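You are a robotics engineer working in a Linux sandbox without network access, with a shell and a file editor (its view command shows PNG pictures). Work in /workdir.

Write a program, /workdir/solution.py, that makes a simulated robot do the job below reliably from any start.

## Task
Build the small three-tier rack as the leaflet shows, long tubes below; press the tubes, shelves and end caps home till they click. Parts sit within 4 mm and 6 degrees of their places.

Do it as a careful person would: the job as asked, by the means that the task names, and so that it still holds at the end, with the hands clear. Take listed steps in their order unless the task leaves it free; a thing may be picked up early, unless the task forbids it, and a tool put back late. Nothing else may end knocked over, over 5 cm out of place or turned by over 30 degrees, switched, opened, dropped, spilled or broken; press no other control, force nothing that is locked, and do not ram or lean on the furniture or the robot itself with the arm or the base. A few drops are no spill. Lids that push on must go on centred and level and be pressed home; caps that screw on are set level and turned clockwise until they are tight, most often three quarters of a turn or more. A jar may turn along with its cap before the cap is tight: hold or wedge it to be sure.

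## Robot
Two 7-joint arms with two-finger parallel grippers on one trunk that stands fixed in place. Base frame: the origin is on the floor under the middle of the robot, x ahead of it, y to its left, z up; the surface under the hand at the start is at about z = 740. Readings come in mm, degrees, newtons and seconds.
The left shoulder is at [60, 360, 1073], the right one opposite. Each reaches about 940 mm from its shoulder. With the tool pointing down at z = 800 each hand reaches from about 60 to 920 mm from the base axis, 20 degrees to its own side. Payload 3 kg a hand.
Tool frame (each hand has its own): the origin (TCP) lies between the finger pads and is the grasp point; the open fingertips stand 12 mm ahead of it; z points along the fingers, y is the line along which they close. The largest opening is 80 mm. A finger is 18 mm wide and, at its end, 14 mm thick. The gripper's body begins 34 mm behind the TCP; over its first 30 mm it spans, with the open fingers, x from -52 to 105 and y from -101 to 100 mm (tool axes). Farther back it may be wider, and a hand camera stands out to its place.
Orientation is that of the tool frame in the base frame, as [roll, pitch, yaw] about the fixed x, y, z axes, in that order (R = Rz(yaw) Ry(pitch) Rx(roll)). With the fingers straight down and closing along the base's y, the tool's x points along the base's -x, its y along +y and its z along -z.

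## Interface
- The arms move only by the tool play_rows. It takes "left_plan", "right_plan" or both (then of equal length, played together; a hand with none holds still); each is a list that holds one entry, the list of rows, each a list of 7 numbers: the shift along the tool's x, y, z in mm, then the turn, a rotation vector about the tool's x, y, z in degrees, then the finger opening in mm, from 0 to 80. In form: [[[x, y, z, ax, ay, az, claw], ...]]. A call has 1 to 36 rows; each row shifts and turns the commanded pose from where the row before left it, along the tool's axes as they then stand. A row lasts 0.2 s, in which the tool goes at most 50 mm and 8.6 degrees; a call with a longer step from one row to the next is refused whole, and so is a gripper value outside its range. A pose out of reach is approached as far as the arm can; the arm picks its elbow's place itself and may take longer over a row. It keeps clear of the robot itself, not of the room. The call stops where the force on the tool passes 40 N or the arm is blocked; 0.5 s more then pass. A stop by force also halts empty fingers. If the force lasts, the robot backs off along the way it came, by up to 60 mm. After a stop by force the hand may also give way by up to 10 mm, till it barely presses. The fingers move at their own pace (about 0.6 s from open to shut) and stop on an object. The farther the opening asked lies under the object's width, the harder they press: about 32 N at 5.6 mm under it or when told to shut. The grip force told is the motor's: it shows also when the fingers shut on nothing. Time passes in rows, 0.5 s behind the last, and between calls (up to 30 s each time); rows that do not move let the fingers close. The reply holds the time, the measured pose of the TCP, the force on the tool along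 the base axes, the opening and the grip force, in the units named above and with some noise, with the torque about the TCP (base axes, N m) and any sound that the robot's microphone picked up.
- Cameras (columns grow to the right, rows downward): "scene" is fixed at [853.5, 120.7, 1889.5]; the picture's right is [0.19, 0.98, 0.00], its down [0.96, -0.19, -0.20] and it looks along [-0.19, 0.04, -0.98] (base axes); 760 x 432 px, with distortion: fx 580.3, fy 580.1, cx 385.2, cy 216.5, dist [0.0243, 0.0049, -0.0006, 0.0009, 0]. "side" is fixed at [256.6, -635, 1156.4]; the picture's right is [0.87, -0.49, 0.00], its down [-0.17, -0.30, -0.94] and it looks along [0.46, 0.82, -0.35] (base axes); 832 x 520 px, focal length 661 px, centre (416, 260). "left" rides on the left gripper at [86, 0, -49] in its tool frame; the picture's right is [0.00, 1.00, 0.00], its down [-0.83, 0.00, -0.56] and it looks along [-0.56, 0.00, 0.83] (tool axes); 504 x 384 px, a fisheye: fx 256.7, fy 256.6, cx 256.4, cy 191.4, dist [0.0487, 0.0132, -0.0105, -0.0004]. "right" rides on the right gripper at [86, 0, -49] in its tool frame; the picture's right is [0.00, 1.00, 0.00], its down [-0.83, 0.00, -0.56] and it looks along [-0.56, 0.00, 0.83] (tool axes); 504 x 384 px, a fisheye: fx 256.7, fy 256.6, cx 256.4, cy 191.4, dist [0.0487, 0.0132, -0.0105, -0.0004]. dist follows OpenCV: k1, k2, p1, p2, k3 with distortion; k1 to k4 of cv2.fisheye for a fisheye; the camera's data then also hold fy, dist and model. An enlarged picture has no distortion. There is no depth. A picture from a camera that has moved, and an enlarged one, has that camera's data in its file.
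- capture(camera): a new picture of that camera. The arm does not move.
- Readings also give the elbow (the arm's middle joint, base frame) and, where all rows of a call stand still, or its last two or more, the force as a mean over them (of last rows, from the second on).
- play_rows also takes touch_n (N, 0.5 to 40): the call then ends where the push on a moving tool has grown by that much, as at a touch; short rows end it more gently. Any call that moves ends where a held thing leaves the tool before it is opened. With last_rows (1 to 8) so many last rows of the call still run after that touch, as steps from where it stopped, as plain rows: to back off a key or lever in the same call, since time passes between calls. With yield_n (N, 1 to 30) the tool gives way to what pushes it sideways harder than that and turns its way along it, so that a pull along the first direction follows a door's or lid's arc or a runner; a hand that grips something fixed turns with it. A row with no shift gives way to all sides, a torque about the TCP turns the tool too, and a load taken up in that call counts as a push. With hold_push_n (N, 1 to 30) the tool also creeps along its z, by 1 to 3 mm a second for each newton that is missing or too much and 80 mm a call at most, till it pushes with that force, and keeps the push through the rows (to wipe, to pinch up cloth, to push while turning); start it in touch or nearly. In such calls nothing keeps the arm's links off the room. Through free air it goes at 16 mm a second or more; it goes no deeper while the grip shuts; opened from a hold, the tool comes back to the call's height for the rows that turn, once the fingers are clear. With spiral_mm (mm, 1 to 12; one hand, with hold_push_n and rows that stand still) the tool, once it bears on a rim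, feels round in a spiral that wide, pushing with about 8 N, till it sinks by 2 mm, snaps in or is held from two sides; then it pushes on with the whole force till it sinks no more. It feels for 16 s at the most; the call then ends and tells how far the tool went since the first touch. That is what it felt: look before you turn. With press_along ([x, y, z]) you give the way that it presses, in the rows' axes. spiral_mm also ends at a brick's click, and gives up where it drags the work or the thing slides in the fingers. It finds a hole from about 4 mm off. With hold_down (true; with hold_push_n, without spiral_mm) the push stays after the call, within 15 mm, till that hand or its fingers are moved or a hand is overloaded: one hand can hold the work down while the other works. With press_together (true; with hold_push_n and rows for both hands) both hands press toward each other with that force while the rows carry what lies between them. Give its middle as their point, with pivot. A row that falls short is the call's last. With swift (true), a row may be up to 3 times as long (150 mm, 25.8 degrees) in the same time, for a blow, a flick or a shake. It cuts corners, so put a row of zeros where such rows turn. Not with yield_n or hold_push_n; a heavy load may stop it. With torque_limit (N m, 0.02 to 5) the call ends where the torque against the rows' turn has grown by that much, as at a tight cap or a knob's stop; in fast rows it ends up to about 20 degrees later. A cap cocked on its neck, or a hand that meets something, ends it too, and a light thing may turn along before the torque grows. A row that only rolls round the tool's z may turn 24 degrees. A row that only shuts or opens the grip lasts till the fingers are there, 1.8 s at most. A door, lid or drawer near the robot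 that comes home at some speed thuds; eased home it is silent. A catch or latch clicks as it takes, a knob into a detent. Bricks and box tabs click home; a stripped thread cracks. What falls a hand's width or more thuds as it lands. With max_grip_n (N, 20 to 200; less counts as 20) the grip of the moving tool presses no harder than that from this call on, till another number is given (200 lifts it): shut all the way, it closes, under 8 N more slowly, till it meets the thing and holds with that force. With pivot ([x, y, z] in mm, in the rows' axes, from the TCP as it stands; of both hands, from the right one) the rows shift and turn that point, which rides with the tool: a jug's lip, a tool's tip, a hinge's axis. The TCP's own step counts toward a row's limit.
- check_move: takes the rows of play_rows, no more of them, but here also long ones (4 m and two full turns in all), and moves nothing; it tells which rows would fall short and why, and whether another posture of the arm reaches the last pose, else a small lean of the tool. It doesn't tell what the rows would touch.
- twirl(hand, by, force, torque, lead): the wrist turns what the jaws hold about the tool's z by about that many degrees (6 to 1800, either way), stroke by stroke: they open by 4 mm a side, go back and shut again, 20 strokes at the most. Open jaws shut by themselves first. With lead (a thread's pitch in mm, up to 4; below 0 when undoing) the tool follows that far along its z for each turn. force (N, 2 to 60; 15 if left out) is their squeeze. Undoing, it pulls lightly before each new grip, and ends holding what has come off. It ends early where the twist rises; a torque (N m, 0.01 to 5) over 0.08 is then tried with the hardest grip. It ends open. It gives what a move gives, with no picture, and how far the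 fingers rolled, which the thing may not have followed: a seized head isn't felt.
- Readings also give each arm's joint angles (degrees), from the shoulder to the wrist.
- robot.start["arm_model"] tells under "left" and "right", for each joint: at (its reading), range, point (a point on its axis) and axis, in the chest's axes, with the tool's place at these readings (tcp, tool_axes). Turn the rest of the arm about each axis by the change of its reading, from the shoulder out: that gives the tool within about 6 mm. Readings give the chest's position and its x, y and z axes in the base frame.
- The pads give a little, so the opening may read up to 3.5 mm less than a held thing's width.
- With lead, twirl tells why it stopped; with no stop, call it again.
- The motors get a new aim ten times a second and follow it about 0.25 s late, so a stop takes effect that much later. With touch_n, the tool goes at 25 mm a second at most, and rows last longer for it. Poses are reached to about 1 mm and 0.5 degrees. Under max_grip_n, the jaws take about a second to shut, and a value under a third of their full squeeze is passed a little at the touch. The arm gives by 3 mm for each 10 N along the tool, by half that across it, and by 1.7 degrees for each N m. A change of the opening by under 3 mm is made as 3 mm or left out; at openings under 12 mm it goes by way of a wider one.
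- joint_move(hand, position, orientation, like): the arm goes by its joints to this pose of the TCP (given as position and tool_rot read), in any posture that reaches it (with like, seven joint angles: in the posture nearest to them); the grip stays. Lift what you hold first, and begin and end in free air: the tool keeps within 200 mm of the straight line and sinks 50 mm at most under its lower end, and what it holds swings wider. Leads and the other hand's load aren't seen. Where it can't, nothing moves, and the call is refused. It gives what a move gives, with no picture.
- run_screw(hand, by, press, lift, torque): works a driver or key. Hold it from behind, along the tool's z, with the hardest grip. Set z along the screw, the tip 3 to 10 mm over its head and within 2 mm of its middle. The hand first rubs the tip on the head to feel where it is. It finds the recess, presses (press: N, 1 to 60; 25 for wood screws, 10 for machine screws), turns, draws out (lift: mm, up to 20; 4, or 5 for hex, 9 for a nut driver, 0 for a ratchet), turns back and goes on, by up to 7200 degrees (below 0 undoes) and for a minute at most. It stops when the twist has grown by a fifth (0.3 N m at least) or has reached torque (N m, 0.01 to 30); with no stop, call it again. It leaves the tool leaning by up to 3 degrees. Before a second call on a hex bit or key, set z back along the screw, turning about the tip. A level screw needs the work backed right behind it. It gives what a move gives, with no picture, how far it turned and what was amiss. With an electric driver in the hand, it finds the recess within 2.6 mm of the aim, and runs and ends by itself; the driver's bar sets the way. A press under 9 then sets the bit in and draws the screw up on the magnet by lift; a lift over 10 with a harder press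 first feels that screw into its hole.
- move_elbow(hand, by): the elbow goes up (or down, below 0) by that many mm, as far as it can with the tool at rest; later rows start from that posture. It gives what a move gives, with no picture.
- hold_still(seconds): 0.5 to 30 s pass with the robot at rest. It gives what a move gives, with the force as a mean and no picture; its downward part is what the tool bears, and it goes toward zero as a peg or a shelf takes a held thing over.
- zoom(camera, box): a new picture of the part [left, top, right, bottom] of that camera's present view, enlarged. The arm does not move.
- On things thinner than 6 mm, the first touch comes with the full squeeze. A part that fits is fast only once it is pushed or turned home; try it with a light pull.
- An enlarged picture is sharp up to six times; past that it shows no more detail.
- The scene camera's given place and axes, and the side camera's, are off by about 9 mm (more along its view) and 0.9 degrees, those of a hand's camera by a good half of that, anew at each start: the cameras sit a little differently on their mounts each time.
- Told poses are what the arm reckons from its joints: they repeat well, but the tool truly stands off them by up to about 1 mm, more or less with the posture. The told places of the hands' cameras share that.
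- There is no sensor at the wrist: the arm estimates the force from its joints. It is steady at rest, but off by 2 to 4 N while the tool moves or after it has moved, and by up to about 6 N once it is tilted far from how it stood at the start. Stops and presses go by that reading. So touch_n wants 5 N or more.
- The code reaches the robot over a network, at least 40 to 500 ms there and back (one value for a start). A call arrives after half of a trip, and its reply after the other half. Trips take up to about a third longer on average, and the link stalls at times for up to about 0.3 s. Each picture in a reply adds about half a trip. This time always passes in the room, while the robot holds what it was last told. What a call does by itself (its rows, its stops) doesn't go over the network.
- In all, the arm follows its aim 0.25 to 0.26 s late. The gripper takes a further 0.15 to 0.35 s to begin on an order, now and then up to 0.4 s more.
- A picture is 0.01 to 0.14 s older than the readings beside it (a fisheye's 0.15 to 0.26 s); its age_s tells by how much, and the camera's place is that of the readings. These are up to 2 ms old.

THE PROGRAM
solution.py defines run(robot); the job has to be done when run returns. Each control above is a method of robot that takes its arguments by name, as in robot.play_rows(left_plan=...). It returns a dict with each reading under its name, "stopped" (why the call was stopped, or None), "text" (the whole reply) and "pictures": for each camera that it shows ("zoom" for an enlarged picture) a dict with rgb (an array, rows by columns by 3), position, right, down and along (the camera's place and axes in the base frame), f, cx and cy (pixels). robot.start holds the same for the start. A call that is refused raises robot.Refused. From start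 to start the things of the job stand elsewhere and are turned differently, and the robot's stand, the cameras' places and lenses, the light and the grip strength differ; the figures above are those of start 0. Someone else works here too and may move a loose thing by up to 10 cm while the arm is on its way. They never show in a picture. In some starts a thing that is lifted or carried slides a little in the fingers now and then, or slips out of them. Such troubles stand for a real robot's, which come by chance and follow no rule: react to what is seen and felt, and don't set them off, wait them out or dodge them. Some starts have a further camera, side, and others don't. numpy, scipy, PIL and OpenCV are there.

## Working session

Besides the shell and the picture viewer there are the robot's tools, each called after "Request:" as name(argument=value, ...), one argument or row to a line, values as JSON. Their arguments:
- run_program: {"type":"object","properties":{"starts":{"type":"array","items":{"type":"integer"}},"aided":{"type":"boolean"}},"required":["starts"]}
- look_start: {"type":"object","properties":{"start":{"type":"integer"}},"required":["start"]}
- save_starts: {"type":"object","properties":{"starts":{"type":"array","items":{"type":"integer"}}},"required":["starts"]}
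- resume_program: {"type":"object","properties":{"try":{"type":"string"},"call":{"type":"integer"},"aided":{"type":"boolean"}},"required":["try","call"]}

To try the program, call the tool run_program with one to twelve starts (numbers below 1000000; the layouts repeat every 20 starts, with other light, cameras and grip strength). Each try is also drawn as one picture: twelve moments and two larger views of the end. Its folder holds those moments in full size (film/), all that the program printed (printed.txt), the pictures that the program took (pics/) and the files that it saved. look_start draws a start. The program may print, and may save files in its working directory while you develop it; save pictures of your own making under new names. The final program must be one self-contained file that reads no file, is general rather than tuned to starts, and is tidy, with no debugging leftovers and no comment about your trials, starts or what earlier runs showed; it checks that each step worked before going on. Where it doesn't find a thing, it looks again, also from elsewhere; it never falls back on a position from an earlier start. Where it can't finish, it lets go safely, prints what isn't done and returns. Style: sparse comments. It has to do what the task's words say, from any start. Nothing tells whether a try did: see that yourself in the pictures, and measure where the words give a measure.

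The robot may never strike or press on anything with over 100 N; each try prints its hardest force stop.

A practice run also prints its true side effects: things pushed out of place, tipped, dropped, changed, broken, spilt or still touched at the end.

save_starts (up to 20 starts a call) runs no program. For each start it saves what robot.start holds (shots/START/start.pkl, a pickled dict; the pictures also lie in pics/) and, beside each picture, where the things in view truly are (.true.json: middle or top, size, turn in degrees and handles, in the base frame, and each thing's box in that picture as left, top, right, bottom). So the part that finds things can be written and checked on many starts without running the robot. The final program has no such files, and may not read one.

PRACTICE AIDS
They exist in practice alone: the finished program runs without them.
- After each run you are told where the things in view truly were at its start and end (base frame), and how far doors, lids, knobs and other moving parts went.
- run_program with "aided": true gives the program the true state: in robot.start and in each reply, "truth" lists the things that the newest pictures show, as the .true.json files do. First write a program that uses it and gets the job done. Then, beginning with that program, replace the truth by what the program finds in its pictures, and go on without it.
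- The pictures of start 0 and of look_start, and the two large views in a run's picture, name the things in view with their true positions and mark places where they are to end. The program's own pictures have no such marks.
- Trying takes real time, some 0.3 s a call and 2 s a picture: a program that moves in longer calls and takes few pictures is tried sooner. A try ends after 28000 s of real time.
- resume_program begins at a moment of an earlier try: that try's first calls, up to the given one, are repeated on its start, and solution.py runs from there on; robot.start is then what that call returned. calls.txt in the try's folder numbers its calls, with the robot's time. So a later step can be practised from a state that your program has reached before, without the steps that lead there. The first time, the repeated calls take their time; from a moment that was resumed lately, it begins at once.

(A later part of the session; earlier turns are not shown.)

```bash
cd /workdir; cat src/c_map.py src/d_arm.py
```

```text
# ---------------------------------------------------------------- finding things on the table

CELL = 3.0
ORIGIN = np.array([220.0, -520.0])
GRID = ORIGIN + CELL * np.stack(np.mgrid[:290, :460], -1)


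def cells(xy):
    index = np.round((np.asarray(xy)[..., :2] - ORIGIN) / CELL).astype(int)
    return np.clip(index[..., 0], 0, GRID.shape[0] - 1), np.clip(index[..., 1], 0, GRID.shape[1] - 1)


def grid_at(z):
    return np.dstack([GRID, np.full(GRID.shape[:2], z)])


def footprint(parts, margin):
    mask = np.zeros(GRID.shape[:2], np.uint8)
    for part in parts:
        corners = (apply(part.T, part.kind.box.corners())[:, :2] - ORIGIN) / CELL
        cv2.fillConvexPoly(mask, cv2.convexHull(np.int32(corners[:, ::-1].round())), 1)
    return cv2.dilate(mask, disc(margin)) > 0


def ramp(x, lo, hi):
    return np.clip((x - lo) / (hi - lo), 0, 1)


def disc(radius):
    return cv2.getStructuringElement(cv2.MORPH_ELLIPSE, (2 * int(radius / CELL) + 1,) * 2)


def stencil(shape, yaw):
    """The mean over the cells where shape(x, y) holds, as a filter kernel."""
    x, y = CELL * np.mgrid[-48:49, -48:49]
    c, s = np.cos(np.radians(yaw)), np.sin(np.radians(yaw))
    mask = shape(abs(c * x + s * y), abs(c * y - s * x))
    return (mask / mask.sum()).astype(np.float32)


def match(terms, yaws):
    """Best score and yaw in each cell; a term is (map, shape, weight)."""
    scores = np.array([sum(weight * cv2.filter2D(image, -1, stencil(shape, yaw)) for image, shape, weight in terms)
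                       for yaw in yaws])
    return scores.max(0), np.asarray(yaws)[scores.argmax(0)]


def peaks(score, yaw, floor, apart, most):
    score = score.copy()
    for _ in range(most):
        best = np.unravel_index(score.argmax(), score.shape)
        if score[best] < floor:
            return
        yield flat(*GRID[best], TABLE, yaw[best])
        score[norm(GRID - GRID[best], axis=2) < apart] = -np.inf


def nearest(views, T, count, blockers=()):
    """The wide pictures that show the place best."""
    def rank(view):
        points = T[:3, 3] + [[50, 0, 10], [0, 0, 10], [-50, 0, 10]]
        seen = view.sees(points) & ~hidden(blockers, points, view.eye, 6)
        return norm(view.eye - T[:3, 3]) + 300 * (~seen).sum()
    return sorted(views, key=rank)[:count]


class Survey:
    """Colour maps of the table, merged from wide pictures."""
    COLOURS = ("table", "dark", "red", "blue", "wood", "other", "green")

    def __init__(self, views, blockers=()):
        self.views, self.blockers, self.layers = views, list(blockers), {}
        hands = {view.hand for view in views}
        tints = {hand: self.table_tint([view for view in views if view.hand == hand]) for hand in hands}
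        self.colours = [self.classify(view, tints[view.hand]) for view in views]

    @staticmethod
    def tint(image):
        log = np.log(image + 10)
        return log[..., [0, 2]] - log[..., 1:2]

    def table_tint(self, views):
        ground = grid_at(TABLE)[::3, ::3]
        tints = np.vstack([self.tint(sample(view.image, view.project(ground)))[
            view.sees(ground) & (norm(ground - view.eye, axis=2) < 480)] for view in views])
        greenness = -tints.sum(1)
        centre = np.median(tints[greenness > np.percentile(greenness, 50)], axis=0)
        for _ in range(5):
            centre = np.median(tints[norm(tints - centre, axis=1) < 0.08], axis=0)
        return centre

    def classify(self, view, table_tint):
        tint = self.tint(view.image) - table_tint
        red, blue = tint[..., 0], tint[..., 1]
        light = view.image.mean(2)
        alike = ramp(norm(tint, axis=2), 0.125, 0.08)
        bare = (alike * (light > 0.5 * np.median(light[alike > 0.5]))).astype(np.float32)
        spread = [cv2.GaussianBlur(cv2.resize(image, None, fx=0.25, fy=0.25, interpolation=cv2.INTER_AREA), (0, 0), 7)
                  for image in (bare * light, bare)]
        around = cv2.resize((spread[0] + 1e-3 * np.median(light)) / (spread[1] + 1e-3), light.shape[::-1])
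        dark = ramp(light / around, 0.65, 0.45) * ramp(norm(tint, axis=2), 0.5, 0.35)
        table = alike * (1 - dark)
        wood = ramp(red, 0.12, 0.2) * ramp(blue, -0.06, -0.13)
        layers = table, dark, ramp(red, 0.5, 0.65), ramp(blue, 0.3, 0.42), wood, 1 - table, -(red + blue) / 2
        return np.dstack(layers).astype(np.float16)

    def layer(self, colour, height):
        """How much of that colour the pictures show at that height over the table; near pictures count more."""
        if height not in self.layers:
            points, total, weights = grid_at(TABLE + height), 0, 0
            for view, colours in zip(self.views, self.colours):
                seen = view.sees(points)
                seen[seen] = ~hidden(self.blockers, points[seen], view.eye, 6)
                weight = np.float32(seen * (400 / norm(points - view.eye, axis=2)) ** 6)[..., None]
                total, weights = total + sample(np.float32(colours), view.project(points)) * weight, weights + weight
            unseen = np.float32([-(name == "green") for name in self.COLOURS])
            self.layers[height] = np.where(weights > 1e-4, total / (weights + 1e-9), unseen)
        return self.layers[height][..., self.COLOURS.index(colour)].copy()

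    def nearest(self, T, count):
        return nearest(self.views, T, count, self.blockers)

    def find_large(self, kind, taken):
        """Pose of a shelf or the block, or None."""
        other = self.layer("other", CLOTH_HEIGHT)
        if kind is BLACK:
            colour = other - sum(self.layer(name, CLOTH_HEIGHT) for name in ("red", "blue", "wood"))
        else:
            colour = self.layer({RED: "red", BLUE: "blue", BLOCK: "wood"}[kind], CLOTH_HEIGHT)
        a, b = (98, 44) if kind is BLOCK else (81, 54)
        long, wide = kind.size[0] / 2, kind.size[1] / 2
        terms = [(colour, lambda x, y: (x < a) & (y < b), 1.0),
                 (other, lambda x, y: (x < long + 22) & (y < wide + 22) & ((x > long + 4) | (y > wide + 4)), -0.7)]
        if kind is BLACK:
            terms += [(other, lambda x, y: (abs(x - 100) < 9) & (y < 58), 0.3)]
        else:
            terms += [(colour, lambda x, y: (x < a + 16) & (y < b + 16) & ((x > a + 4) | (y > b + 4)), -0.5)]
        score, yaw = match(terms, np.arange(0, 180, 5))
        score[taken] = -1
        found = [locate(self.nearest(T, 1), kind.model, T, 15, 7.5, blockers=self.blockers)
                 for T in peaks(score, yaw, 0.3, 60, 3)]
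        T, quality = likeliest(found)
        log('large', kind.name, score.max(), [f[1] for f in found])
        return T if quality > 0.3 else None

    def find_tubes(self, block):
        """The tubes that may stand in the block, likeliest first; each row holds one length."""
        views, rows = self.nearest(block.T, 3), []
        blockers = block.model + self.blockers
        for kind, holes in product(TUBES, (HOLES[:4], HOLES[4:])):
            tubes = [Part(kind, block.T @ flat(x, y, HOLE_FLOOR)) for x, y in holes]
            rows.append([(fit(views, kind.model, tube.T, [1, 1] + [0.01] * 4, (3, 2), blockers=blockers)[1], tube)
                         for tube in tubes])
        log('tubes', np.array([[q for q, _ in row] for row in rows]).ravel())
        found = max(rows[0] + rows[3], rows[1] + rows[2], key=lambda found: sum(quality for quality, _ in found))
        return [tube for quality, tube in sorted(found, key=lambda f: -f[0]) if quality > 0.1]

    def table_top(self, parts):
        """The cells that are bare table or lie under or between the parts."""
        top = self.layer("table", 0) > 0.5
        rows = top.mean(1) > 0.3 * top.mean(1).max()
        green = cv2.GaussianBlur(self.layer("green", 0), (0, 0), 1)
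        top &= np.percentile(green[rows], 80, axis=0) > -0.045
        top |= footprint(parts, 6)
        top = cv2.morphologyEx(top.astype(np.uint8), cv2.MORPH_OPEN, disc(7))
        _, labels, stats, _ = cv2.connectedComponentsWithStats(top)
        top = (labels == 1 + stats[1:, cv2.CC_STAT_AREA].argmax()).astype(np.uint8)
        top = cv2.morphologyEx(np.pad(top, 40), cv2.MORPH_CLOSE, disc(75))[40:-40, 40:-40]
        return top > 0

    def spot(self, kind, lean, terms, allowed, floor, blockers, count):
        """Parts at the best matches of a template, each with a score and how well its outline is seen."""
        score, yaw = match(terms, [0] if kind is CAP else np.arange(0, 180, 4))
        for T in peaks(np.where(allowed, score, 0), yaw, 0.3 if kind in ROUND else 0.4, 18, 3 * count):
            guess = Part(kind, raised(T, floor) @ resting(kind, lean))
            seen, quality = locate_part(self.nearest(T, 2), guess, 4, 3, blockers=blockers + self.blockers)
            log('small', kind.name, lean, floor, guess.xy, yaw_of(T), score[cells(T[:3, 3])], quality)
            yield quality + score[cells(T[:3, 3])], quality, Part(kind, seen)

    def find_small(self, wanted, allowed, blockers=(), floor=0):
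        """Panels and caps in the allowed cells, that high over the table: a few more than wanted, likeliest first."""
        low, middle, high = (self.layer("dark", floor + height) for height in (9, 26, 44))
        tall = np.minimum(np.minimum(low, middle), high)
        standing = [(tall, lambda x, y: np.hypot(x, y - 52) < 7, 0.6), (tall, lambda x, y: (x < 2.5) & (y < 42), 0.4),
                    (tall, lambda x, y: (abs(x - 15) < 4) & (y < 40), -0.3)]
        found = list(self.spot(PANEL, 0, standing, allowed, floor, [*blockers], wanted[PANEL]))
        free = allowed & ~footprint(self.best_apart(found, wanted[PANEL], 0.42), 15)
        grey = free * (self.layer("other", floor + 9) - sum(self.layer(name, floor + 9) for name in ("red", "blue", "wood")))
        lying = [(grey, lambda x, y: (x < 23) & (y < 58), 1.0),
                 (grey, lambda x, y: (x < 42) & (y < 78) & ((x > 31) | (y > 67)), -1.0)]
        found += self.spot(PANEL, 90, lying, free, floor, [*blockers], wanted[PANEL])
        panels = self.best_apart(found, wanted[PANEL] + 2, 0.25)
        sure = panels[:wanted[PANEL]]
        dot = [(low, lambda x, y: np.hypot(x, y) < 10, 1.0), (low, lambda x, y: abs(np.hypot(x, y) - 23) < 3, -1.0)]
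        found = self.spot(CAP, 0, dot, allowed & ~footprint(sure, 9), floor, [*blockers, *models(sure)], wanted[CAP])
        return panels + self.best_apart(found, wanted[CAP] + 2, 0.2)

    def find_lying(self, tube, allowed, blockers):
        other, half = self.layer("other", 5) - self.layer("dark", 5), tube.height / 2
        stroke = [(other, lambda x, y: (x < half - 3) & (y < 3.5), 1.0),
                  (other, lambda x, y: (x < half) & (abs(y - 15) < 4), -1.0)]
        return self.best_apart(self.spot(tube, 90, stroke, allowed, 0, blockers, 1), 2, 0.3)

    @staticmethod
    def best_apart(found, count, floor):
        parts = []
        for _, quality, part in sorted(found, key=lambda f: -f[0]):
            inner = (part.surface + part.surface.mean(0)) / 2
            clash = any(other.kind.box.distance(apply(inv(other.T), inner)).min() < 0 for other in parts)
            if quality > floor and not clash and len(parts) < count:
                parts.append(part)
        return parts


# ---------------------------------------------------------------- the arms

UPPER_ARM, FOREARM, HAND_LENGTH, WRIST_OFFSET = 326.6, 392.8, 207.0, 88.0
FOREARM_BALLS = np.array([(0, 0, 66), (0, 75, 60), (75, 75, 56), (150, 55, 56), (220, 0, 72)])
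HAND_BOXES = [Box((-36, -102, -125), (36, 102, -34)), Box((-54, -35, -125), (-30, 35, -42)),
              Box((30, -9, -115), (80, 9, -55)), Box((66, -16, -76), (107, 16, -34)), Box((-62, -62, -300), (62, 62, -115))]


def pitch(vector, outward):
    return np.degrees(np.arctan2((vector * outward).sum(-1), -vector[..., 2]))


class Arm:
    def __init__(self, robot, side):
        self.robot, self.side, self.sign = robot, side, 1 if side == "left" else -1
        self.reading = robot.start
        self.shoulder = np.add(robot.start["chest position"], robot.start["arm_model"][side]["point"][1])
        self.lens = robot.start["pictures"][side]
        self.mount = inv(self.pose) @ camera_pose(self.lens)
        self.error = np.zeros(6)
        self.opening = min(self.read("grip_width"), 80)
        self.home = down((390, 390 * self.sign, 1130))
        self.load = self.taken = self.let_go = self.grip = self.pushing_at = None
        self.parked = self.clicked = self.knocked = False

    def read(self, name):
        return self.reading[f"{self.side}_{name}"]

    @property
    def pose(self):
        return frame(self.read("position"), Rotation.from_euler("xyz", self.read("tool_rot"), degrees=True).as_matrix())

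    def heading(self, position):
        offset = position[..., :2] - self.shoulder[:2]
        return np.degrees(np.arctan2(offset[..., 1], offset[..., 0]))

    def roll(self, poses):
        """About the angle of the last joint."""
        return wrap(self.sign * (yaw_of(poses) - self.heading(poses[..., :3, 3])) + 45) - 45

    def posture(self, poses):
        """Wrist, elbow and a measure of awkwardness (infinite out of reach) for tool poses, with the elbow up."""
        axis = poses[:, :3, 2]
        flange = poses[:, :3, 3] - HAND_LENGTH * axis
        outward = unit((flange - self.shoulder) * [1, 1, 0])
        wrist = flange - WRIST_OFFSET * unit(outward - (outward * axis).sum(1)[:, None] * axis)
        span = norm(wrist - self.shoulder, axis=1)
        along = (wrist - self.shoulder) / span[:, None]
        foot = (UPPER_ARM ** 2 - FOREARM ** 2 + span ** 2) / (2 * span)
        rise = np.sqrt(np.maximum(UPPER_ARM ** 2 - foot ** 2, 0))
        elbow = self.shoulder + foot[:, None] * along + rise[:, None] * unit(UP - along[:, 2:] * along)
        bend = pitch(wrist - elbow, outward) - 12 - pitch(axis, outward)
        sideways = np.degrees(np.arcsin(abs((axis * np.cross(UP, outward)).sum(1))))
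        skew = sideways / np.maximum(abs(bend), 8)
        roll = self.roll(poses)
        cost = 4 * ramp(span, 660, 705) ** 2 + 2 * ramp(span, 300, 250) + 3 * skew + (roll / 110) ** 2 + sideways / 20
        reached = (span < 705) & (span > 250) & (bend > -25) & (skew < 0.9) & (roll > -185) & (roll < 98)
        return wrist, elbow, np.where(reached, cost, np.inf)

    def balls(self, poses):
        """Centres of the FOREARM_BALLS. The forearm bulges out on the inner side of the wrist."""
        wrist, elbow, _ = self.posture(poses)
        inner = self.sign * unit(np.cross(wrist - self.shoulder, UP))
        return np.stack([wrist + along * unit(elbow - wrist) + aside * inner for along, aside, _ in FOREARM_BALLS], 1)

    def line(self, start, goal, step=40.0):
        turn = (self.sign * (self.roll(goal) - self.roll(start))
                + self.heading(goal[:3, 3]) - self.heading(start[:3, 3]))
        rest = rotvec(start[:3, :3].T @ rot([0, 0, -turn]) @ goal[:3, :3])
        shift = goal[:3, 3] - start[:3, 3]
        count = int(max(1, np.ceil(norm(shift) / step), np.ceil((abs(turn) + norm(rest)) / 8.2)))
        return [frame(start[:3, 3] + t * shift, rot([0, 0, t * turn]) @ start[:3, :3] @ rot(t * rest))
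                for t in np.arange(1, count + 1) / count]

    def play(self, poses, **options):
        """Plays the poses. Returns whether a touch ended the move; any other stop is trouble."""
        self.parked = False
        for first in range(0, len(poses), 36):
            batch = poses[first:first + 36]
            start = poses[first - 1] if first else self.pose if self.pushing_at is None else self.pushing_at
            rows = [[*map(float, untwist(inv(a) @ b)), float(self.opening)] for a, b in zip([start] + batch, batch)]
            self.reading = self.robot.play_rows(**{self.side + "_plan": [rows]}, **options)
            trace(self, batch[-1], options)  # dev
            self.pushing_at = batch[-1] if "touch_n" in options and not self.reading["stopped"] else None
            self.clicked |= "snap" in str(self.reading.get("heard", ""))
            self.check_load()
            if self.reading["stopped"]:
                if "touch_n" in options:
                    return True
                raise Trouble(f"the {self.side} arm was stopped: {self.reading['stopped']}")
        if norm(self.pose[:3, 3] - poses[-1][:3, 3]) > 12 and "touch_n" not in options:
            raise Trouble(f"the {self.side} arm fell short")
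        return False

    def check_load(self):
        if self.load and not self.holds():
            self.unload()
            raise Slipped(f"the {self.let_go.kind.name} left the fingers")

    def unload(self):
        self.let_go, self.load = Part(self.load.kind, self.pose @ self.load.T), None

    def straighten(self):
        """Straight moves let the elbow wander sideways; this brings it back with the tool at rest."""
        joints, pose = self.read("joint angles"), self.pose
        if abs(joints[2]) > 16:
            like = [-self.sign * self.heading(pose[:3, 3]), joints[1], 0, joints[3], 0, joints[5], self.roll(pose)]
            try:
                self.reading = self.robot.joint_move(hand=self.side, position=self.read("position"),
                                                     orientation=self.read("tool_rot"), like=[*map(float, like)])
            except self.robot.Refused:
                log('refused joint move')
                return
            log('   straight', self.side, joints, self.read("joint angles")[2], untwist(inv(pose) @ self.pose))
            self.check_load()

    def follow(self, waypoints, step=40.0, rest=0, **options):
        poses = [self.pose]
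        for goal in waypoints:
            poses += self.line(poses[-1], goal, step)
        return self.play(poses[1:] + poses[-1:] * rest, **options)

    def lift(self, height, step=30.0):
        self.follow([raised(self.pose, height)], step)

    def lower(self, start, goal, step=4.0, touch=7.0):
        """Feels its way from start down to goal. Returns by how much it stays above the goal."""
        self.follow([start, goal], step, touch_n=touch)
        return self.pose[2, 3] - goal[2, 3]

    def set_opening(self, opening):
        self.opening = opening
        self.play([self.pose])

    def release(self):
        self.unload()
        self.set_opening(self.grip.opening)

    def holds(self):
        low, high = self.grip.widths
        return low < self.read("grip_width") < high

    def look(self, points=None):
        """A wide picture, or an enlarged one that takes in the points."""
        if points is None:
            picture = self.robot.capture(camera=self.side)["pictures"][self.side]
        else:
            uv = project(self.lens, self.pose @ self.mount, points)
            size = np.array(self.lens["rgb"].shape[1::-1])
            half = np.clip(np.ptp(uv, axis=0) / 2 + 10, 75, size / 2)
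            middle = np.clip((uv.min(0) + uv.max(0)) / 2, half, size - half)
            low, high = np.clip([middle - half, middle + half], 0, size)
            picture = self.robot.zoom(camera=self.side, box=[float(v) for v in (*low, *high)])["pictures"]["zoom"]
        return View(picture, self.pose, self.read("grip_width"), self.error)
```

```bash
cd /workdir; sed -n 1,290p src/e_plan.py
```

```text
# ---------------------------------------------------------------- what stands where

@dataclass(eq=False)
class Grip:
    spot: tuple
    yaws: tuple
    opening: float
    widths: tuple
    hover: float
    tips: float = 2.5


GRIPS = {PANEL: Grip((0, 0, 46), (90,), 30, (1.2, 4.5), 70), CAP: Grip((0, 0, 15), (90,), 42, (20, 25), 55),
         **{kind: Grip((105, 0, 24), (-90, 90), 13, (5.5, 9.5), 65) for kind in SHELVES},
         **{kind: Grip((0, 0, kind.height - 21), (90,), 30, (7, 11), 51) for kind in TUBES}}
BY_SLEEVE = Grip((0, 52, 44), (60, 90, 120, 240, 270, 300), 34, (15, 19.5), 70)
TOPPLED = {PANEL: Grip((0, 52, 26), (), 68, (47, 54), 75), CAP: Grip((0, 0, 9), (), 42, (20, 25), 55),
           **{kind: replace(GRIPS[kind], yaws=(), tips=1.5) for kind in TUBES}}
MEETING_PLACE = (520, 0, 1100)


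def alike(kind, T):
    """The poses in which a part of that kind looks the same."""
    step = 360 if lean_of(T) > 1 else 10 if kind in ROUND else 180
    return np.array([T @ flat(0, 0, 0, turn) for turn in range(0, 360, step)])


def grasp_at(spot, grip, yaw, tilt):
    """The tool at a spot over the floor z = 0, raised if the fingertips would come too low."""
    overhang = 12 * np.cos(np.radians(tilt)) + 9 * abs(np.sin(np.radians(tilt)))
    return down((*spot[:2], max(spot[2], grip.tips + overhang)), yaw, tilt)


def grasps(part, grip, tilt=0):
    poses = alike(part.kind, part.T) if part.kind in GRIPS else part.T[None]
    return np.concatenate([poses @ grasp_at(grip.spot, grip, yaw, tilt) for yaw in grip.yaws])


def meeting(giver, held):
    """Where the hands meet in a V to pass on a panel that was taken lying: the giver's, the taker's and its pose."""
    middle = raised(HERE, PANEL.height / 2)
    leaning = frame(MEETING_PLACE, rot([45 * giver.sign, 0, 0])) @ inv(middle)
    panel = leaning @ flat(0, 0, 0, 90)
    giving = min((panel @ middle @ frame(R=rot(turn)) @ inv(held @ middle) for turn in 180 * np.eye(4, 3)),
                 key=lambda tool: tool[0, 0] + tool[2, 2])
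    away = np.sign(MEETING_PLACE[0] - giving[0, 3])
    return giving, leaning @ down((15 * away, 0, 45), 0, -20 * away), panel


@dataclass
class Rack:
    """The topmost shelf of the rack, with the parts on it in that shelf's frame."""
    deck: Part
    fittings: tuple = ()

    def solids(self, *kinds):
        return models(part for part in self.fittings if part.kind in kinds)

    @property
    def model(self):
        return self.deck.kind.model + self.solids(LONG, SHORT)

    @property
    def clutter(self):
        return placed(self.solids(PANEL, CAP), self.deck.T)

    @property
    def surface(self):
        boxes = [Box((-114, -61, TABLE - self.deck.T[2, 3]), (114, 61, CLOTH_HEIGHT))]
        boxes += [Box((x - 7, y - 7, CLOTH_HEIGHT), (x + 7, y + 7, SOCKET_HEIGHT)) for x, y in SOCKETS]
        return apply(self.deck.T, np.vstack([box.surface() for box in boxes] + [part.surface for part in self.fittings]))

    def block(self, top):
        """A box round the rack up to that height, as a model."""
        return [(Box((-114, -61, TABLE), (114, 61, top)), raised(self.deck.T, -self.deck.T[2, 3]))]

    @property
    def post_top(self):
        return max(part.T[2, 3] + part.kind.height for part in self.fittings)

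    def seats(self, kind):
        """Where parts of that kind are still missing, in the deck's frame."""
        if kind in TUBES:
            seats = [flat(x, y, SOCKET_HEIGHT - SOCKET_DEPTH) for x, y in SOCKETS]
        elif kind is PANEL:
            seats = [flat(x, 0, SOCKET_HEIGHT) for x in (-105, 105)]
        elif kind is CAP:
            seats = [flat(x, y, SOCKET_HEIGHT - CAP_DEPTH) for x, y in SOCKETS]
        else:
            seats = [flat(0, 0, self.post_top - SOCKET_DEPTH)]
        return [seat for seat in seats if not any(norm(seat[:3, 3] - part.T[:3, 3]) < 1 for part in self.fittings)]

    def entry(self, kind):
        """How far over its seat a part first meets the rack."""
        return self.post_top - SOCKET_HEIGHT if kind is PANEL else CAP_DEPTH if kind is CAP else SOCKET_DEPTH

    def shortfall(self, kind):
        """How far over its seat a panel is let go, as the hand can't go down between long tubes."""
        return max(0, self.entry(kind) - GRIPS[PANEL].spot[2] - 35) if kind is PANEL else 0

    def goal(self, kind, seat):
        return raised(self.deck.T @ seat, self.shortfall(kind))

    def plus(self, kind, seat):
        if kind in SHELVES:
            return Rack(Part(kind, self.deck.T @ seat))
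        return Rack(self.deck, (*self.fittings, Part(kind, seat)))

    def moved_to(self, T):
        return Rack(Part(self.deck.kind, flat(*T[:2, 3], self.deck.T[2, 3], yaw_of(T))), self.fittings)

    def as_load(self):
        """The whole rack as one part, and its grips: the top of a tube, or else an end bar of the top shelf."""
        rise, posts = self.deck.T[2, 3] - TABLE, [part for part in self.fittings if part.kind in TUBES]
        grips = [replace(GRIPS[part.kind], spot=(*part.xy, rise + self.post_top - 11), yaws=(-90, 90), hover=60)
                 for part in posts] or [replace(GRIPS[BLACK], spot=(x, 0, rise + CLOTH_HEIGHT)) for x in (-105, 105)]
        size = (*BLACK.size[:2], self.surface[:, 2].max() - TABLE)
        return Part(Kind("rack", placed(self.model, raised(HERE, rise)), size), raised(self.deck.T, -rise)), grips


def distance_map(free):
    """Distance to the nearest cell that isn't free; negative inside such cells."""
    inside, outside = (cv2.distanceTransform(mask.astype(np.uint8), cv2.DIST_L2, 5) for mask in (free, ~free))
    return CELL * np.clip(inside - outside, -500, 500)


class Room:
    """The table top, and what may stand up beside it (a wall) and on its far side (the leaflet, leaning back)."""

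    def __init__(self, top, swept):
        self.top = top
        self.edge_distance = distance_map(top)
        spanned = GRID[0, top.any(0), 1]
        self.sides = min(spanned.min(), swept[0]), max(spanned.max(), swept[1])
        behind = np.cumsum(top[::-1], axis=0)[::-1] == 0
        self.far_distance = distance_map(~(behind & top.any(0)))
        self.known_spots = {}

    def clearance(self, points):
        y = points[..., 1]
        leant = points[..., :2] - 0.3 * (points[..., 2:] - TABLE) * [1, 0]
        return np.minimum(np.minimum(y - self.sides[0], self.sides[1] - y), self.far_distance[cells(leant)])

    def spots(self, kind, *groups):
        """Level poses all over the table, with their distances from its edge, its far side and each group of parts."""
        if kind not in self.known_spots:
            poses = np.array([flat(x, y, TABLE, turn) for x, y in GRID[::6, ::6][self.edge_distance[::6, ::6] > 25]
                              for turn in ((0,) if kind is CAP else range(0, 180, 15)) if 340 < x < 840])
            foot = kind.surface[kind.surface[:, 2] == 0]
            covered = np.vstack([np.int32(np.ravel_multi_index(cells(apply_each(some, foot)), GRID.shape[:2]))
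                                 for some in np.array_split(poses, 12)])
            inside = self.edge_distance.take(covered).min(1) > 20
            self.known_spots[kind] = poses[inside], covered[inside]
        poses, covered = self.known_spots[kind]
        fields = [self.edge_distance, self.far_distance] + [distance_map(~footprint(group, 0)) for group in groups]
        return poses, [field.take(covered).min(1) for field in fields]


@dataclass
class World:
    room: Room
    parts: list
    rack: Rack = None

    def of(self, *kinds):
        """The upright parts of those kinds."""
        return [part for part in self.parts if part.kind in kinds and not part.lean]

    def beside(self, part):
        """The solids that may hide the part."""
        solids = models(other for other in self.parts if other is not part and norm(other.xy - part.xy) < 220)
        return solids + (self.rack.block(self.rack.deck.T[2, 3]) + self.rack.deck.model if self.rack else [])

    def without(self, *parts):
        return World(self.room, [part for part in self.parts if part not in parts], self.rack)

    def with_rack(self, rack):
        return World(self.room, self.parts, rack)

    def with_part(self, part):
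        """The world once that part is set down; the black shelf then is the rack."""
        if part.kind is BLACK:
            return self.with_rack(Rack(part))
        return World(self.room, self.parts + [part], self.rack)

    def clearances(self, arm, poses, opening, load=None):
        """For each tool pose the gap (up to 30) to the things on the table, and the gap to the room."""
        things = np.vstack([thing.surface for thing in self.parts + [self.rack] if thing] + [[0, 0, 0]])
        solids = [(box, HERE) for box in HAND_BOXES + finger_boxes(opening)]
        solids += [(load.kind.box, load.T)] if load else []
        corners = np.vstack([apply(pose, box.corners()) for box, pose in solids])
        reached, balls = apply_each(poses, corners), arm.balls(poses)
        near = things[((things > reached.min((0, 1)) - 30) & (things < reached.max((0, 1)) + 30)).all(1)]
        local = apply_each(inv(poses), near)
        close = ((local > corners.min(0) - 30) & (local < corners.max(0) + 30)).all(2)
        gaps = np.full(close.shape, 30.0)
        gaps[close] = np.min([box.distance(apply(inv(pose), local[close])) for box, pose in solids], axis=0)
        forearm = (KDTree(things).query(balls)[0] - FOREARM_BALLS[:, 2]).min(1)
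        table = np.minimum(reached[:, :8 * len(HAND_BOXES), 2].min(1), (balls[..., 2] - FOREARM_BALLS[:, 2]).min(1)) - TABLE
        walls = np.minimum(self.room.clearance(reached).min(1), self.room.clearance(balls[:, 0]) - 60)
        return np.min([gaps.min(1, initial=30), forearm, table], axis=0), walls

    def costs(self, arm, poses, opening, hover=0.0, margin=0.0):
        """How poor each pose is for reach and room; infinite where it can't be taken."""
        poses = np.array(poses)
        cost = np.maximum(arm.posture(poses)[2], arm.posture(flat(0, 0, hover) @ poses)[2])
        apart = norm(poses[:, :2, 3] - arm.home[:2, 3] * [1, -1], axis=1)
        cost += np.where(apart < 230, np.inf, 2 * ramp(apart, 330, 230) + ramp(arm.sign * poses[:, 1, 3], 0, -240))
        able = np.isfinite(cost)
        if able.any():
            gaps, walls = self.clearances(arm, poses[able], opening)
            walls -= margin
            cost[able] += np.where((gaps < 2) | (walls < -10), np.inf,
                                   6 * ramp(gaps, 16, 2) ** 2 + 8 * ramp(walls, 45, -10) ** 2)
        return cost

    def take_cost(self, arm, part):
        grip = GRIPS[part.kind]
        return self.costs(arm, grasps(part, grip), grip.opening, grip.hover).min()

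    def best_goal(self, arm, load, goal, grip):
        """The cost of bringing a load (in the tool's frame) to the goal, and the best of the poses that look alike."""
        goals = alike(load.kind, goal)
        cost = self.costs(arm, goals @ inv(load.T), grip.opening, hover=50)
        return cost.min(), goals[cost.argmin()]

    def route(self, arm, goal):
        """Waypoints that go up and across, clear of everything, and end over the goal."""
        start = arm.pose
        hub = np.array([540, 170 * arm.sign, max(start[2, 3], goal[2, 3])])
        ways = [[goal], [frame(goal[:3, 3], start[:3, :3]), goal], [frame(start[:3, 3], goal[:3, :3]), goal],
                [frame(hub, start[:3, :3]), frame(hub, goal[:3, :3]), goal]]
        best_cost, best = np.inf, None
        for detour, way in enumerate(ways):
            if detour >= best_cost:
                break
            poses = [start]
            for T in way:
                poses += arm.line(poses[-1], T)
            poses = self.over_things(arm, np.array(poses))
            walls = self.clearances(arm, poses, arm.read("grip_width"), arm.load)[1]
            tighter = max(0, min(walls[0], walls[-1], 40) - walls.min())
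            cost = detour + tighter / 3 + 30 * np.isinf(arm.posture(poses)[2][1:]).sum()
            if cost < best_cost:
                best_cost, best = cost, list(poses)
        if best_cost > 100:
            raise Trouble(f"no way for the {arm.side} arm")
        return best

    def over_things(self, arm, poses):
        """Raises a path until the hand and its load pass over everything, in one arch."""
        lowest = arm.load.surface if arm.load else [[0, 0, 12]]
        hanging = poses[0, 2, 3] - apply(poses[0], lowest)[:, 2].min()
        poses[:, 2, 3] = np.maximum(poses[:, 2, 3], TABLE + 62 + hanging)
        low = np.arange(len(poses))
        for _ in range(30):
            low = low[self.clearances(arm, poses[low], max(arm.opening, arm.read("grip_width")), arm.load)[0] < 24]
            if not len(low):
                break
            poses[low, 2, 3] += 14
        z = np.pad(poses[:, 2, 3], 1, "edge")
        z = np.max([z[:-2], z[1:-1], z[2:]], axis=0)
        poses[:, 2, 3] = np.minimum(np.maximum.accumulate(z), np.maximum.accumulate(z[::-1])[::-1])
        return poses


# ---------------------------------------------------------------- planning

TILTS = (0, 8, -8, 15, -15, 20, -20, 25, -25, 30, -35, -45)


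@dataclass
class Move:
    """One hand takes a part to `goal`: onto a seat of the rack, or, with no seat, onto the table."""
    cost: float = np.inf
    arm: Arm = None
    part: Part = None
    grip: Grip = None
    grasp: np.ndarray = None
    goal: np.ndarray = None
    seat: np.ndarray = None

    def __bool__(self):
        return bool(np.isfinite(self.cost))

    def __lt__(self, other):
        return self.cost < other.cost
```

```bash
cd /workdir; sed -n 290,520p src/e_plan.py
```

```text
class Slot:
    """A seat for a panel or cap, in the world as it will be when its turn comes."""

    def __init__(self, arms, world, kind, seat, due):
        self.arms, self.world, self.kind, self.seat, self.due = arms, world, kind, seat, due
        load = Part(kind, inv(grasps(Part(kind, HERE), GRIPS[kind])[0]))
        costs = [world.best_goal(arm, load, world.rack.goal(kind, seat), GRIPS[kind])[0] for arm in arms]
        self.extras = np.minimum(costs, 50) - min(*costs, 50)

    def strain(self, part, T):
        """How much harder than need be it is to fill this seat with the part if that stands at T."""
        if T[2, 3] > TABLE + 5:
            return 50
        others = self.world.without(part)
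        return min(50, *(others.take_cost(arm, Part(self.kind, T)) + extra for arm, extra in zip(self.arms, self.extras)))


def spread_out(poses, cost, count, apart):
    """Indices of the cheapest poses, leaving out those much like an earlier one."""
    cost = cost.copy()
    while count and np.isfinite(cost.min(initial=np.inf)):
        k, count = cost.argmin(), count - 1
        yield k
        near = norm(poses[:, :2, 3] - poses[k, :2, 3], axis=1) < apart
        cost[near] += np.where(abs(wrap(yaw_of(poses[near]) - yaw_of(poses[k]), 180)) < 25, np.inf, 0.7)


class Planner:
    def __init__(self, arms):
        self.arms = arms

    def move(self, world, part, goal, seat=None, arms=None, grips=None):
        """The best hand and grasp for bringing the part to the goal."""
        kind, others, best = part.kind, world.without(part), Move()
        grips = grips or [GRIPS[kind]] + [BY_SLEEVE] * (kind is PANEL and seat is None)
        for grip, tilt, arm in product(grips, TILTS, arms or self.arms):
            extra = abs(tilt) / (10 if kind in TUBES else 4) + 3 * (grip is BY_SLEEVE)
            if extra >= best.cost:
                continue
            options = grasps(part, grip, tilt)
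            costs = others.costs(arm, options, grip.opening, grip.hover) + extra
            for k in np.argsort(costs)[:1 if kind in ROUND else 4]:
                if costs[k] < best.cost:
                    cost, turned = others.best_goal(arm, Part(kind, inv(options[k]) @ part.T), goal, grip)
                    best = min(best, Move(costs[k] + cost, arm, part, grip, options[k], turned,
                                          None if seat is None else seat @ inv(goal) @ turned))
        return best

    def pairing(self, world, todo):
        """Gives each panel and cap the slot that suits it. Returns (part, slot, strain) for each."""
        rack, slots, pairs = world.rack, [], []
        for step, kind in enumerate(todo):
            if kind in (PANEL, CAP) and (step == 0 or todo[step - 1] is not kind):
                later = World(world.room, world.of(BLOCK, *todo[step:]), rack)
                slots += [Slot(self.arms, later, kind, seat, step == 0) for seat in rack.seats(kind)]
            rack = rack.plus(kind, rack.seats(kind)[0])
        for kind in (PANEL, CAP):
            parts, own = world.of(kind), [slot for slot in slots if slot.kind is kind]
            if parts and own:
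                strains = np.array([[slot.strain(part, part.T) for slot in own] for part in parts])
                pairs += [(parts[i], own[j], strains[i, j]) for i, j in zip(*linear_sum_assignment(strains))]
        return pairs

    def aside(self, world, part, slot, deck, most=np.inf):
        """Moves a panel or cap to a free spot, off the deck's place, from where its slot is easy to fill."""
        poses, (edge, far, apart, clear) = world.room.spots(part.kind, world.without(part).parts, [deck])
        rough = (4 * ramp(apart, 75, 25) + 4 * ramp(clear, 190, 70) + 2 * ramp(edge, 50, 20) + 3 * ramp(far, 130, 50)
                 + norm(poses[:, :2, 3] - part.xy, axis=1) / 400 + np.where((apart < 25) | (clear < 45), np.inf, 0))
        best = Move()
        for arm in self.arms:
            reach = norm(poses[:, :2, 3] - arm.shoulder[:2], axis=1)
            cost = rough + 3 * ramp(reach, 660, 790) + 3 * ramp(reach, 430, 340) + np.where(reach > 820, np.inf, 0)
            strains = {k: slot.strain(part, poses[k]) for k in spread_out(poses, cost, 20, 30)}
            for k in sorted((k for k in strains if strains[k] < most), key=lambda k: cost[k] + strains[k])[:3]:
                extra = cost[k] / 2 + min(strains[k], 12)
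                if extra < best.cost:
                    move = self.move(world, part, poses[k], arms=[arm])
                    best = min(best, replace(move, cost=move.cost + extra))
        return best

    def open_places(self, world, part, deck, arm, turns):
        """Level poses in the open within easy reach, turned from the arm's heading, and how poor each is."""
        spots, (edge, far, apart) = world.room.spots(CAP, world.parts + [deck])
        margin = np.minimum(apart, edge) - max(part.kind.size) / 2
        cost = np.where(margin < 20, np.inf, 4 * ramp(margin, 90, 20) + norm(spots[:, :2, 3] - part.xy, axis=1) / 400)
        reach = norm(spots[:, :2, 3] - arm.shoulder[:2], axis=1)
        near = list(spread_out(spots, cost + abs(reach - 460) / 70, 30, 40)) or [0]
        places = [spots[k] @ flat(0, 0, 0, arm.heading(spots[k, :3, 3]) + turn) for k in near for turn in turns]
        return np.array(places), np.repeat(cost[near], len(turns))

    def right_panel(self, world, part, deck):
        """One hand takes a lying panel by the ends of a sleeve; the other takes it over and stands it up."""
        grip, others, best = TOPPLED[PANEL], world.without(part), Move()
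        for giver, taker in (self.arms, self.arms[::-1]):
            options = [(yaw, tilt) for yaw in (-90, 90) for tilt in ((0, 10, 20, 30) if yaw < 0 else (-10, -20, -35))]
            tools = np.array([part.stand @ flat(0, 0, 0, turn) @ grasp_at((0, grip.spot[1], 0), grip, yaw, tilt)
                              for turn in (0, 180) for yaw, tilt in options])
            taking = others.costs(giver, tools, grip.opening, grip.hover) + [abs(tilt) / 10 for _, tilt in options] * 2
            if taking.min() < best.cost:
                grasp = tools[taking.argmin()]
                _, tool, panel = meeting(giver, inv(grasp) @ part.T)
                places, cost = self.open_places(others, part, deck, taker, (60, 90, 120))
                tools = places @ inv(panel) @ tool
                cost += others.costs(taker, tools, GRIPS[PANEL].opening, 50)
                best = min(best, Move(taking.min() + cost.min(), giver, part, grip, grasp, places[cost.argmin()]))
        return best

    def right(self, world, part, deck):
        """Takes a toppled cap or tube and sets it down with the hand tilted the other way, which turns it upright.

        If it lies badly for that, it is first laid out in a better place; for that a cap can be taken from any side.
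        """
        kind, grip, others, best = part.kind, TOPPLED[part.kind], world.without(part), Move()
        righting = {180: 20, 0: -45} if kind is CAP else {180: 20}
        turns = np.arange(0, 360, 15 if kind is CAP else 180)
        askew = (turns != 0) & (kind is CAP and part.lean < 180)
        rest, stands = resting(kind, part.lean), np.array([part.stand @ flat(0, 0, 0, turn) for turn in turns])
        for tilt, yaw, arm in product((None, *TILTS), righting, self.arms):
            spot = apply(rest, grip.spot)
            final = grasp_at(spot, grip, yaw, righting[yaw])
            if tilt is None:
                grasp, lean, extra = final, part.lean - (65 if kind is CAP else 90), np.where(askew, np.inf, 0)
            else:
                grasp, lean, extra = grasp_at(spot, grip, yaw, tilt), part.lean, 8 + abs(tilt) / 8 + 8 * askew
            taking = others.costs(arm, stands @ grasp, grip.opening, grip.hover) + extra
            if taking.min() < best.cost:
                places, placing = self.open_places(others, part, deck, arm, np.array([-15, 0, 15]) - yaw)
                tools = places @ resting(kind, lean) @ inv(rest) @ grasp
                placing += others.costs(arm, tools, grip.opening, 50)
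                placing += 0 if tilt is None else others.costs(arm, places @ final, grip.opening, grip.hover)
                stand = stands[taking.argmin()]
                best = min(best, Move(taking.min() + placing.min(), arm, part, grip, stand @ grasp,
                                      tools[placing.argmin()] @ inv(stand @ grasp) @ part.T))
        return best

    def move_base(self, world, site, todo):
        """Clears the site, frees the black shelf if need be, and then brings it there."""
        base, deck = world.of(BLACK)[0], Part(BLACK, site)
        in_the_way = [part for part in world.parts if part.kind in SMALL
                      and BLACK.box.distance(apply(inv(site), part.surface) * [1, 1, 0]).min() < 25]
        if not in_the_way:
            move = self.move(world, base, site)
            if move.cost < 7:
                return move
            in_the_way = [part for part in world.of(PANEL, CAP)
                          if self.move(world.without(part), base, site).cost < move.cost - 3]
            if not in_the_way:
                return move
        for part, slot, _ in self.pairing(world.without(base).with_part(deck), todo):
            move = part in in_the_way and self.aside(world, part, slot, deck)
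            if move:
                return move
        return Move()

    def shift_rack(self, world, todo):
        whole, grips = world.rack.as_load()
        return self.move(world.with_rack(None), whole, self.choose_site(world, todo), grips=grips)

    def next_move(self, world, site, todo):
        for part in world.parts:
            right = self.right_panel if part.kind is PANEL else self.right
            move = part.lean and right(world, part, world.rack.deck if world.rack else Part(BLACK, site))
            if move:
                return move
        if not world.rack:
            return self.move_base(world, site, todo)
        kind, rack = todo[0], world.rack
        pairs = self.pairing(world, todo) if kind in (PANEL, CAP) or not rack.fittings else []
        for part, slot, strain in pairs:
            move = strain > 6 and self.aside(world, part, slot, rack.deck, min(strain - 3, 5))
            if move:
                return move
        choices = [[(part, slot.seat) for part, slot, _ in pairs if slot.due]]
        if kind in TUBES and world.of(kind):
            shoulder = min((arm.shoulder for arm in self.arms), key=lambda s: norm(s[:2] - world.of(kind)[0].xy))
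            farthest = max(rack.seats(kind), key=lambda seat: norm((rack.deck.T @ seat)[:3, 3] - shoulder))
            choices.append(product(world.of(kind), [farthest]))
        for choice in choices + [product(world.of(kind), rack.seats(kind))]:
            move = min((self.move(world, part, rack.goal(kind, seat), seat) for part, seat in choice), default=Move())
            if move:
                return move
        return Move()

    def rehearse(self, world, site, todo, limit):
        """The number of parts that would be left over with the rack at that site, and the cost of the whole job."""
        total = 0
        while todo and total < limit:
            move = self.next_move(world, site, todo)
            if not move:
                break
            total += 2 + move.cost + max(move.cost - 6, 0)
            world = world.without(move.part)
            if move.seat is None:
                world = world.with_part(Part(move.part.kind, move.goal).at_rest(TABLE))
            else:
                world, todo = world.with_rack(world.rack.plus(todo[0], move.seat)), todo[1:]
        return len(todo), total

    def choose_site(self, world, todo):
        """A place for the rack that both hands reach well and that needs little clearing."""
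        base = world.rack.deck if world.rack else world.of(BLACK)[0]
        loose = [part for part in world.parts if part.kind in (PANEL, CAP) or part.lean]
        groups = [world.of(BLOCK), world.of(BLUE, RED)] + [[part] for part in loose]
        poses, (edge, far, block, shelves, *gaps) = world.room.spots(BLACK, *groups)
        sockets = apply_each(poses, [(x, y, 0) for x, y in SOCKETS])[..., :2]
        left, right = (norm(sockets - arm.shoulder[:2], axis=2) for arm in self.arms)
        cost = (6 * ramp(right.max(1), 700, 790) ** 2 + 4 * ramp(left.max(1), 700, 800) ** 2
                + 4 * ramp(np.minimum(left, right).min(1), 470, 380) + 5 * ramp(block, 130, 40) ** 2
                + 4 * ramp(shelves, 120, 30) ** 2 + 2 * ramp(edge, 50, 20) + 4 * ramp(far, 170, 90)
                + sum(0.7 * ramp(gap, 90, 60) + 0.5 * (gap < 30) for gap in gaps)
                + norm(poses[:, :2, 3] - base.xy, axis=1) / 300 + abs(wrap(yaw_of(poses) - yaw_of(base.T), 180)) / 150)
        cost[(block < 35) | (shelves < 25) | (right.max(1) > 830) | (left.max(1) > 850)] = np.inf
        if world.rack:
            cost += sum(np.where(gap < 30, np.inf, 3 * ramp(gap, 130, 30)) for gap in gaps)
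        best, site = (np.inf, 400), None
        for tried, k in enumerate(spread_out(poses, cost, 16, 40)):
            if best[0] == 0 and tried >= (3 if best[1] < 130 else 6):
                break
            there = world.with_rack(world.rack and world.rack.moved_to(poses[k]))
            outcome = self.rehearse(there, poses[k], todo, 400 if best[0] else best[1])
            log('site', poses[k, :2, 3], yaw_of(poses[k]), cost[k], *outcome)
            if outcome < best:
                best, site = outcome, poses[k]
        if site is None:
            raise Trouble("no place for the rack")
        return site
```

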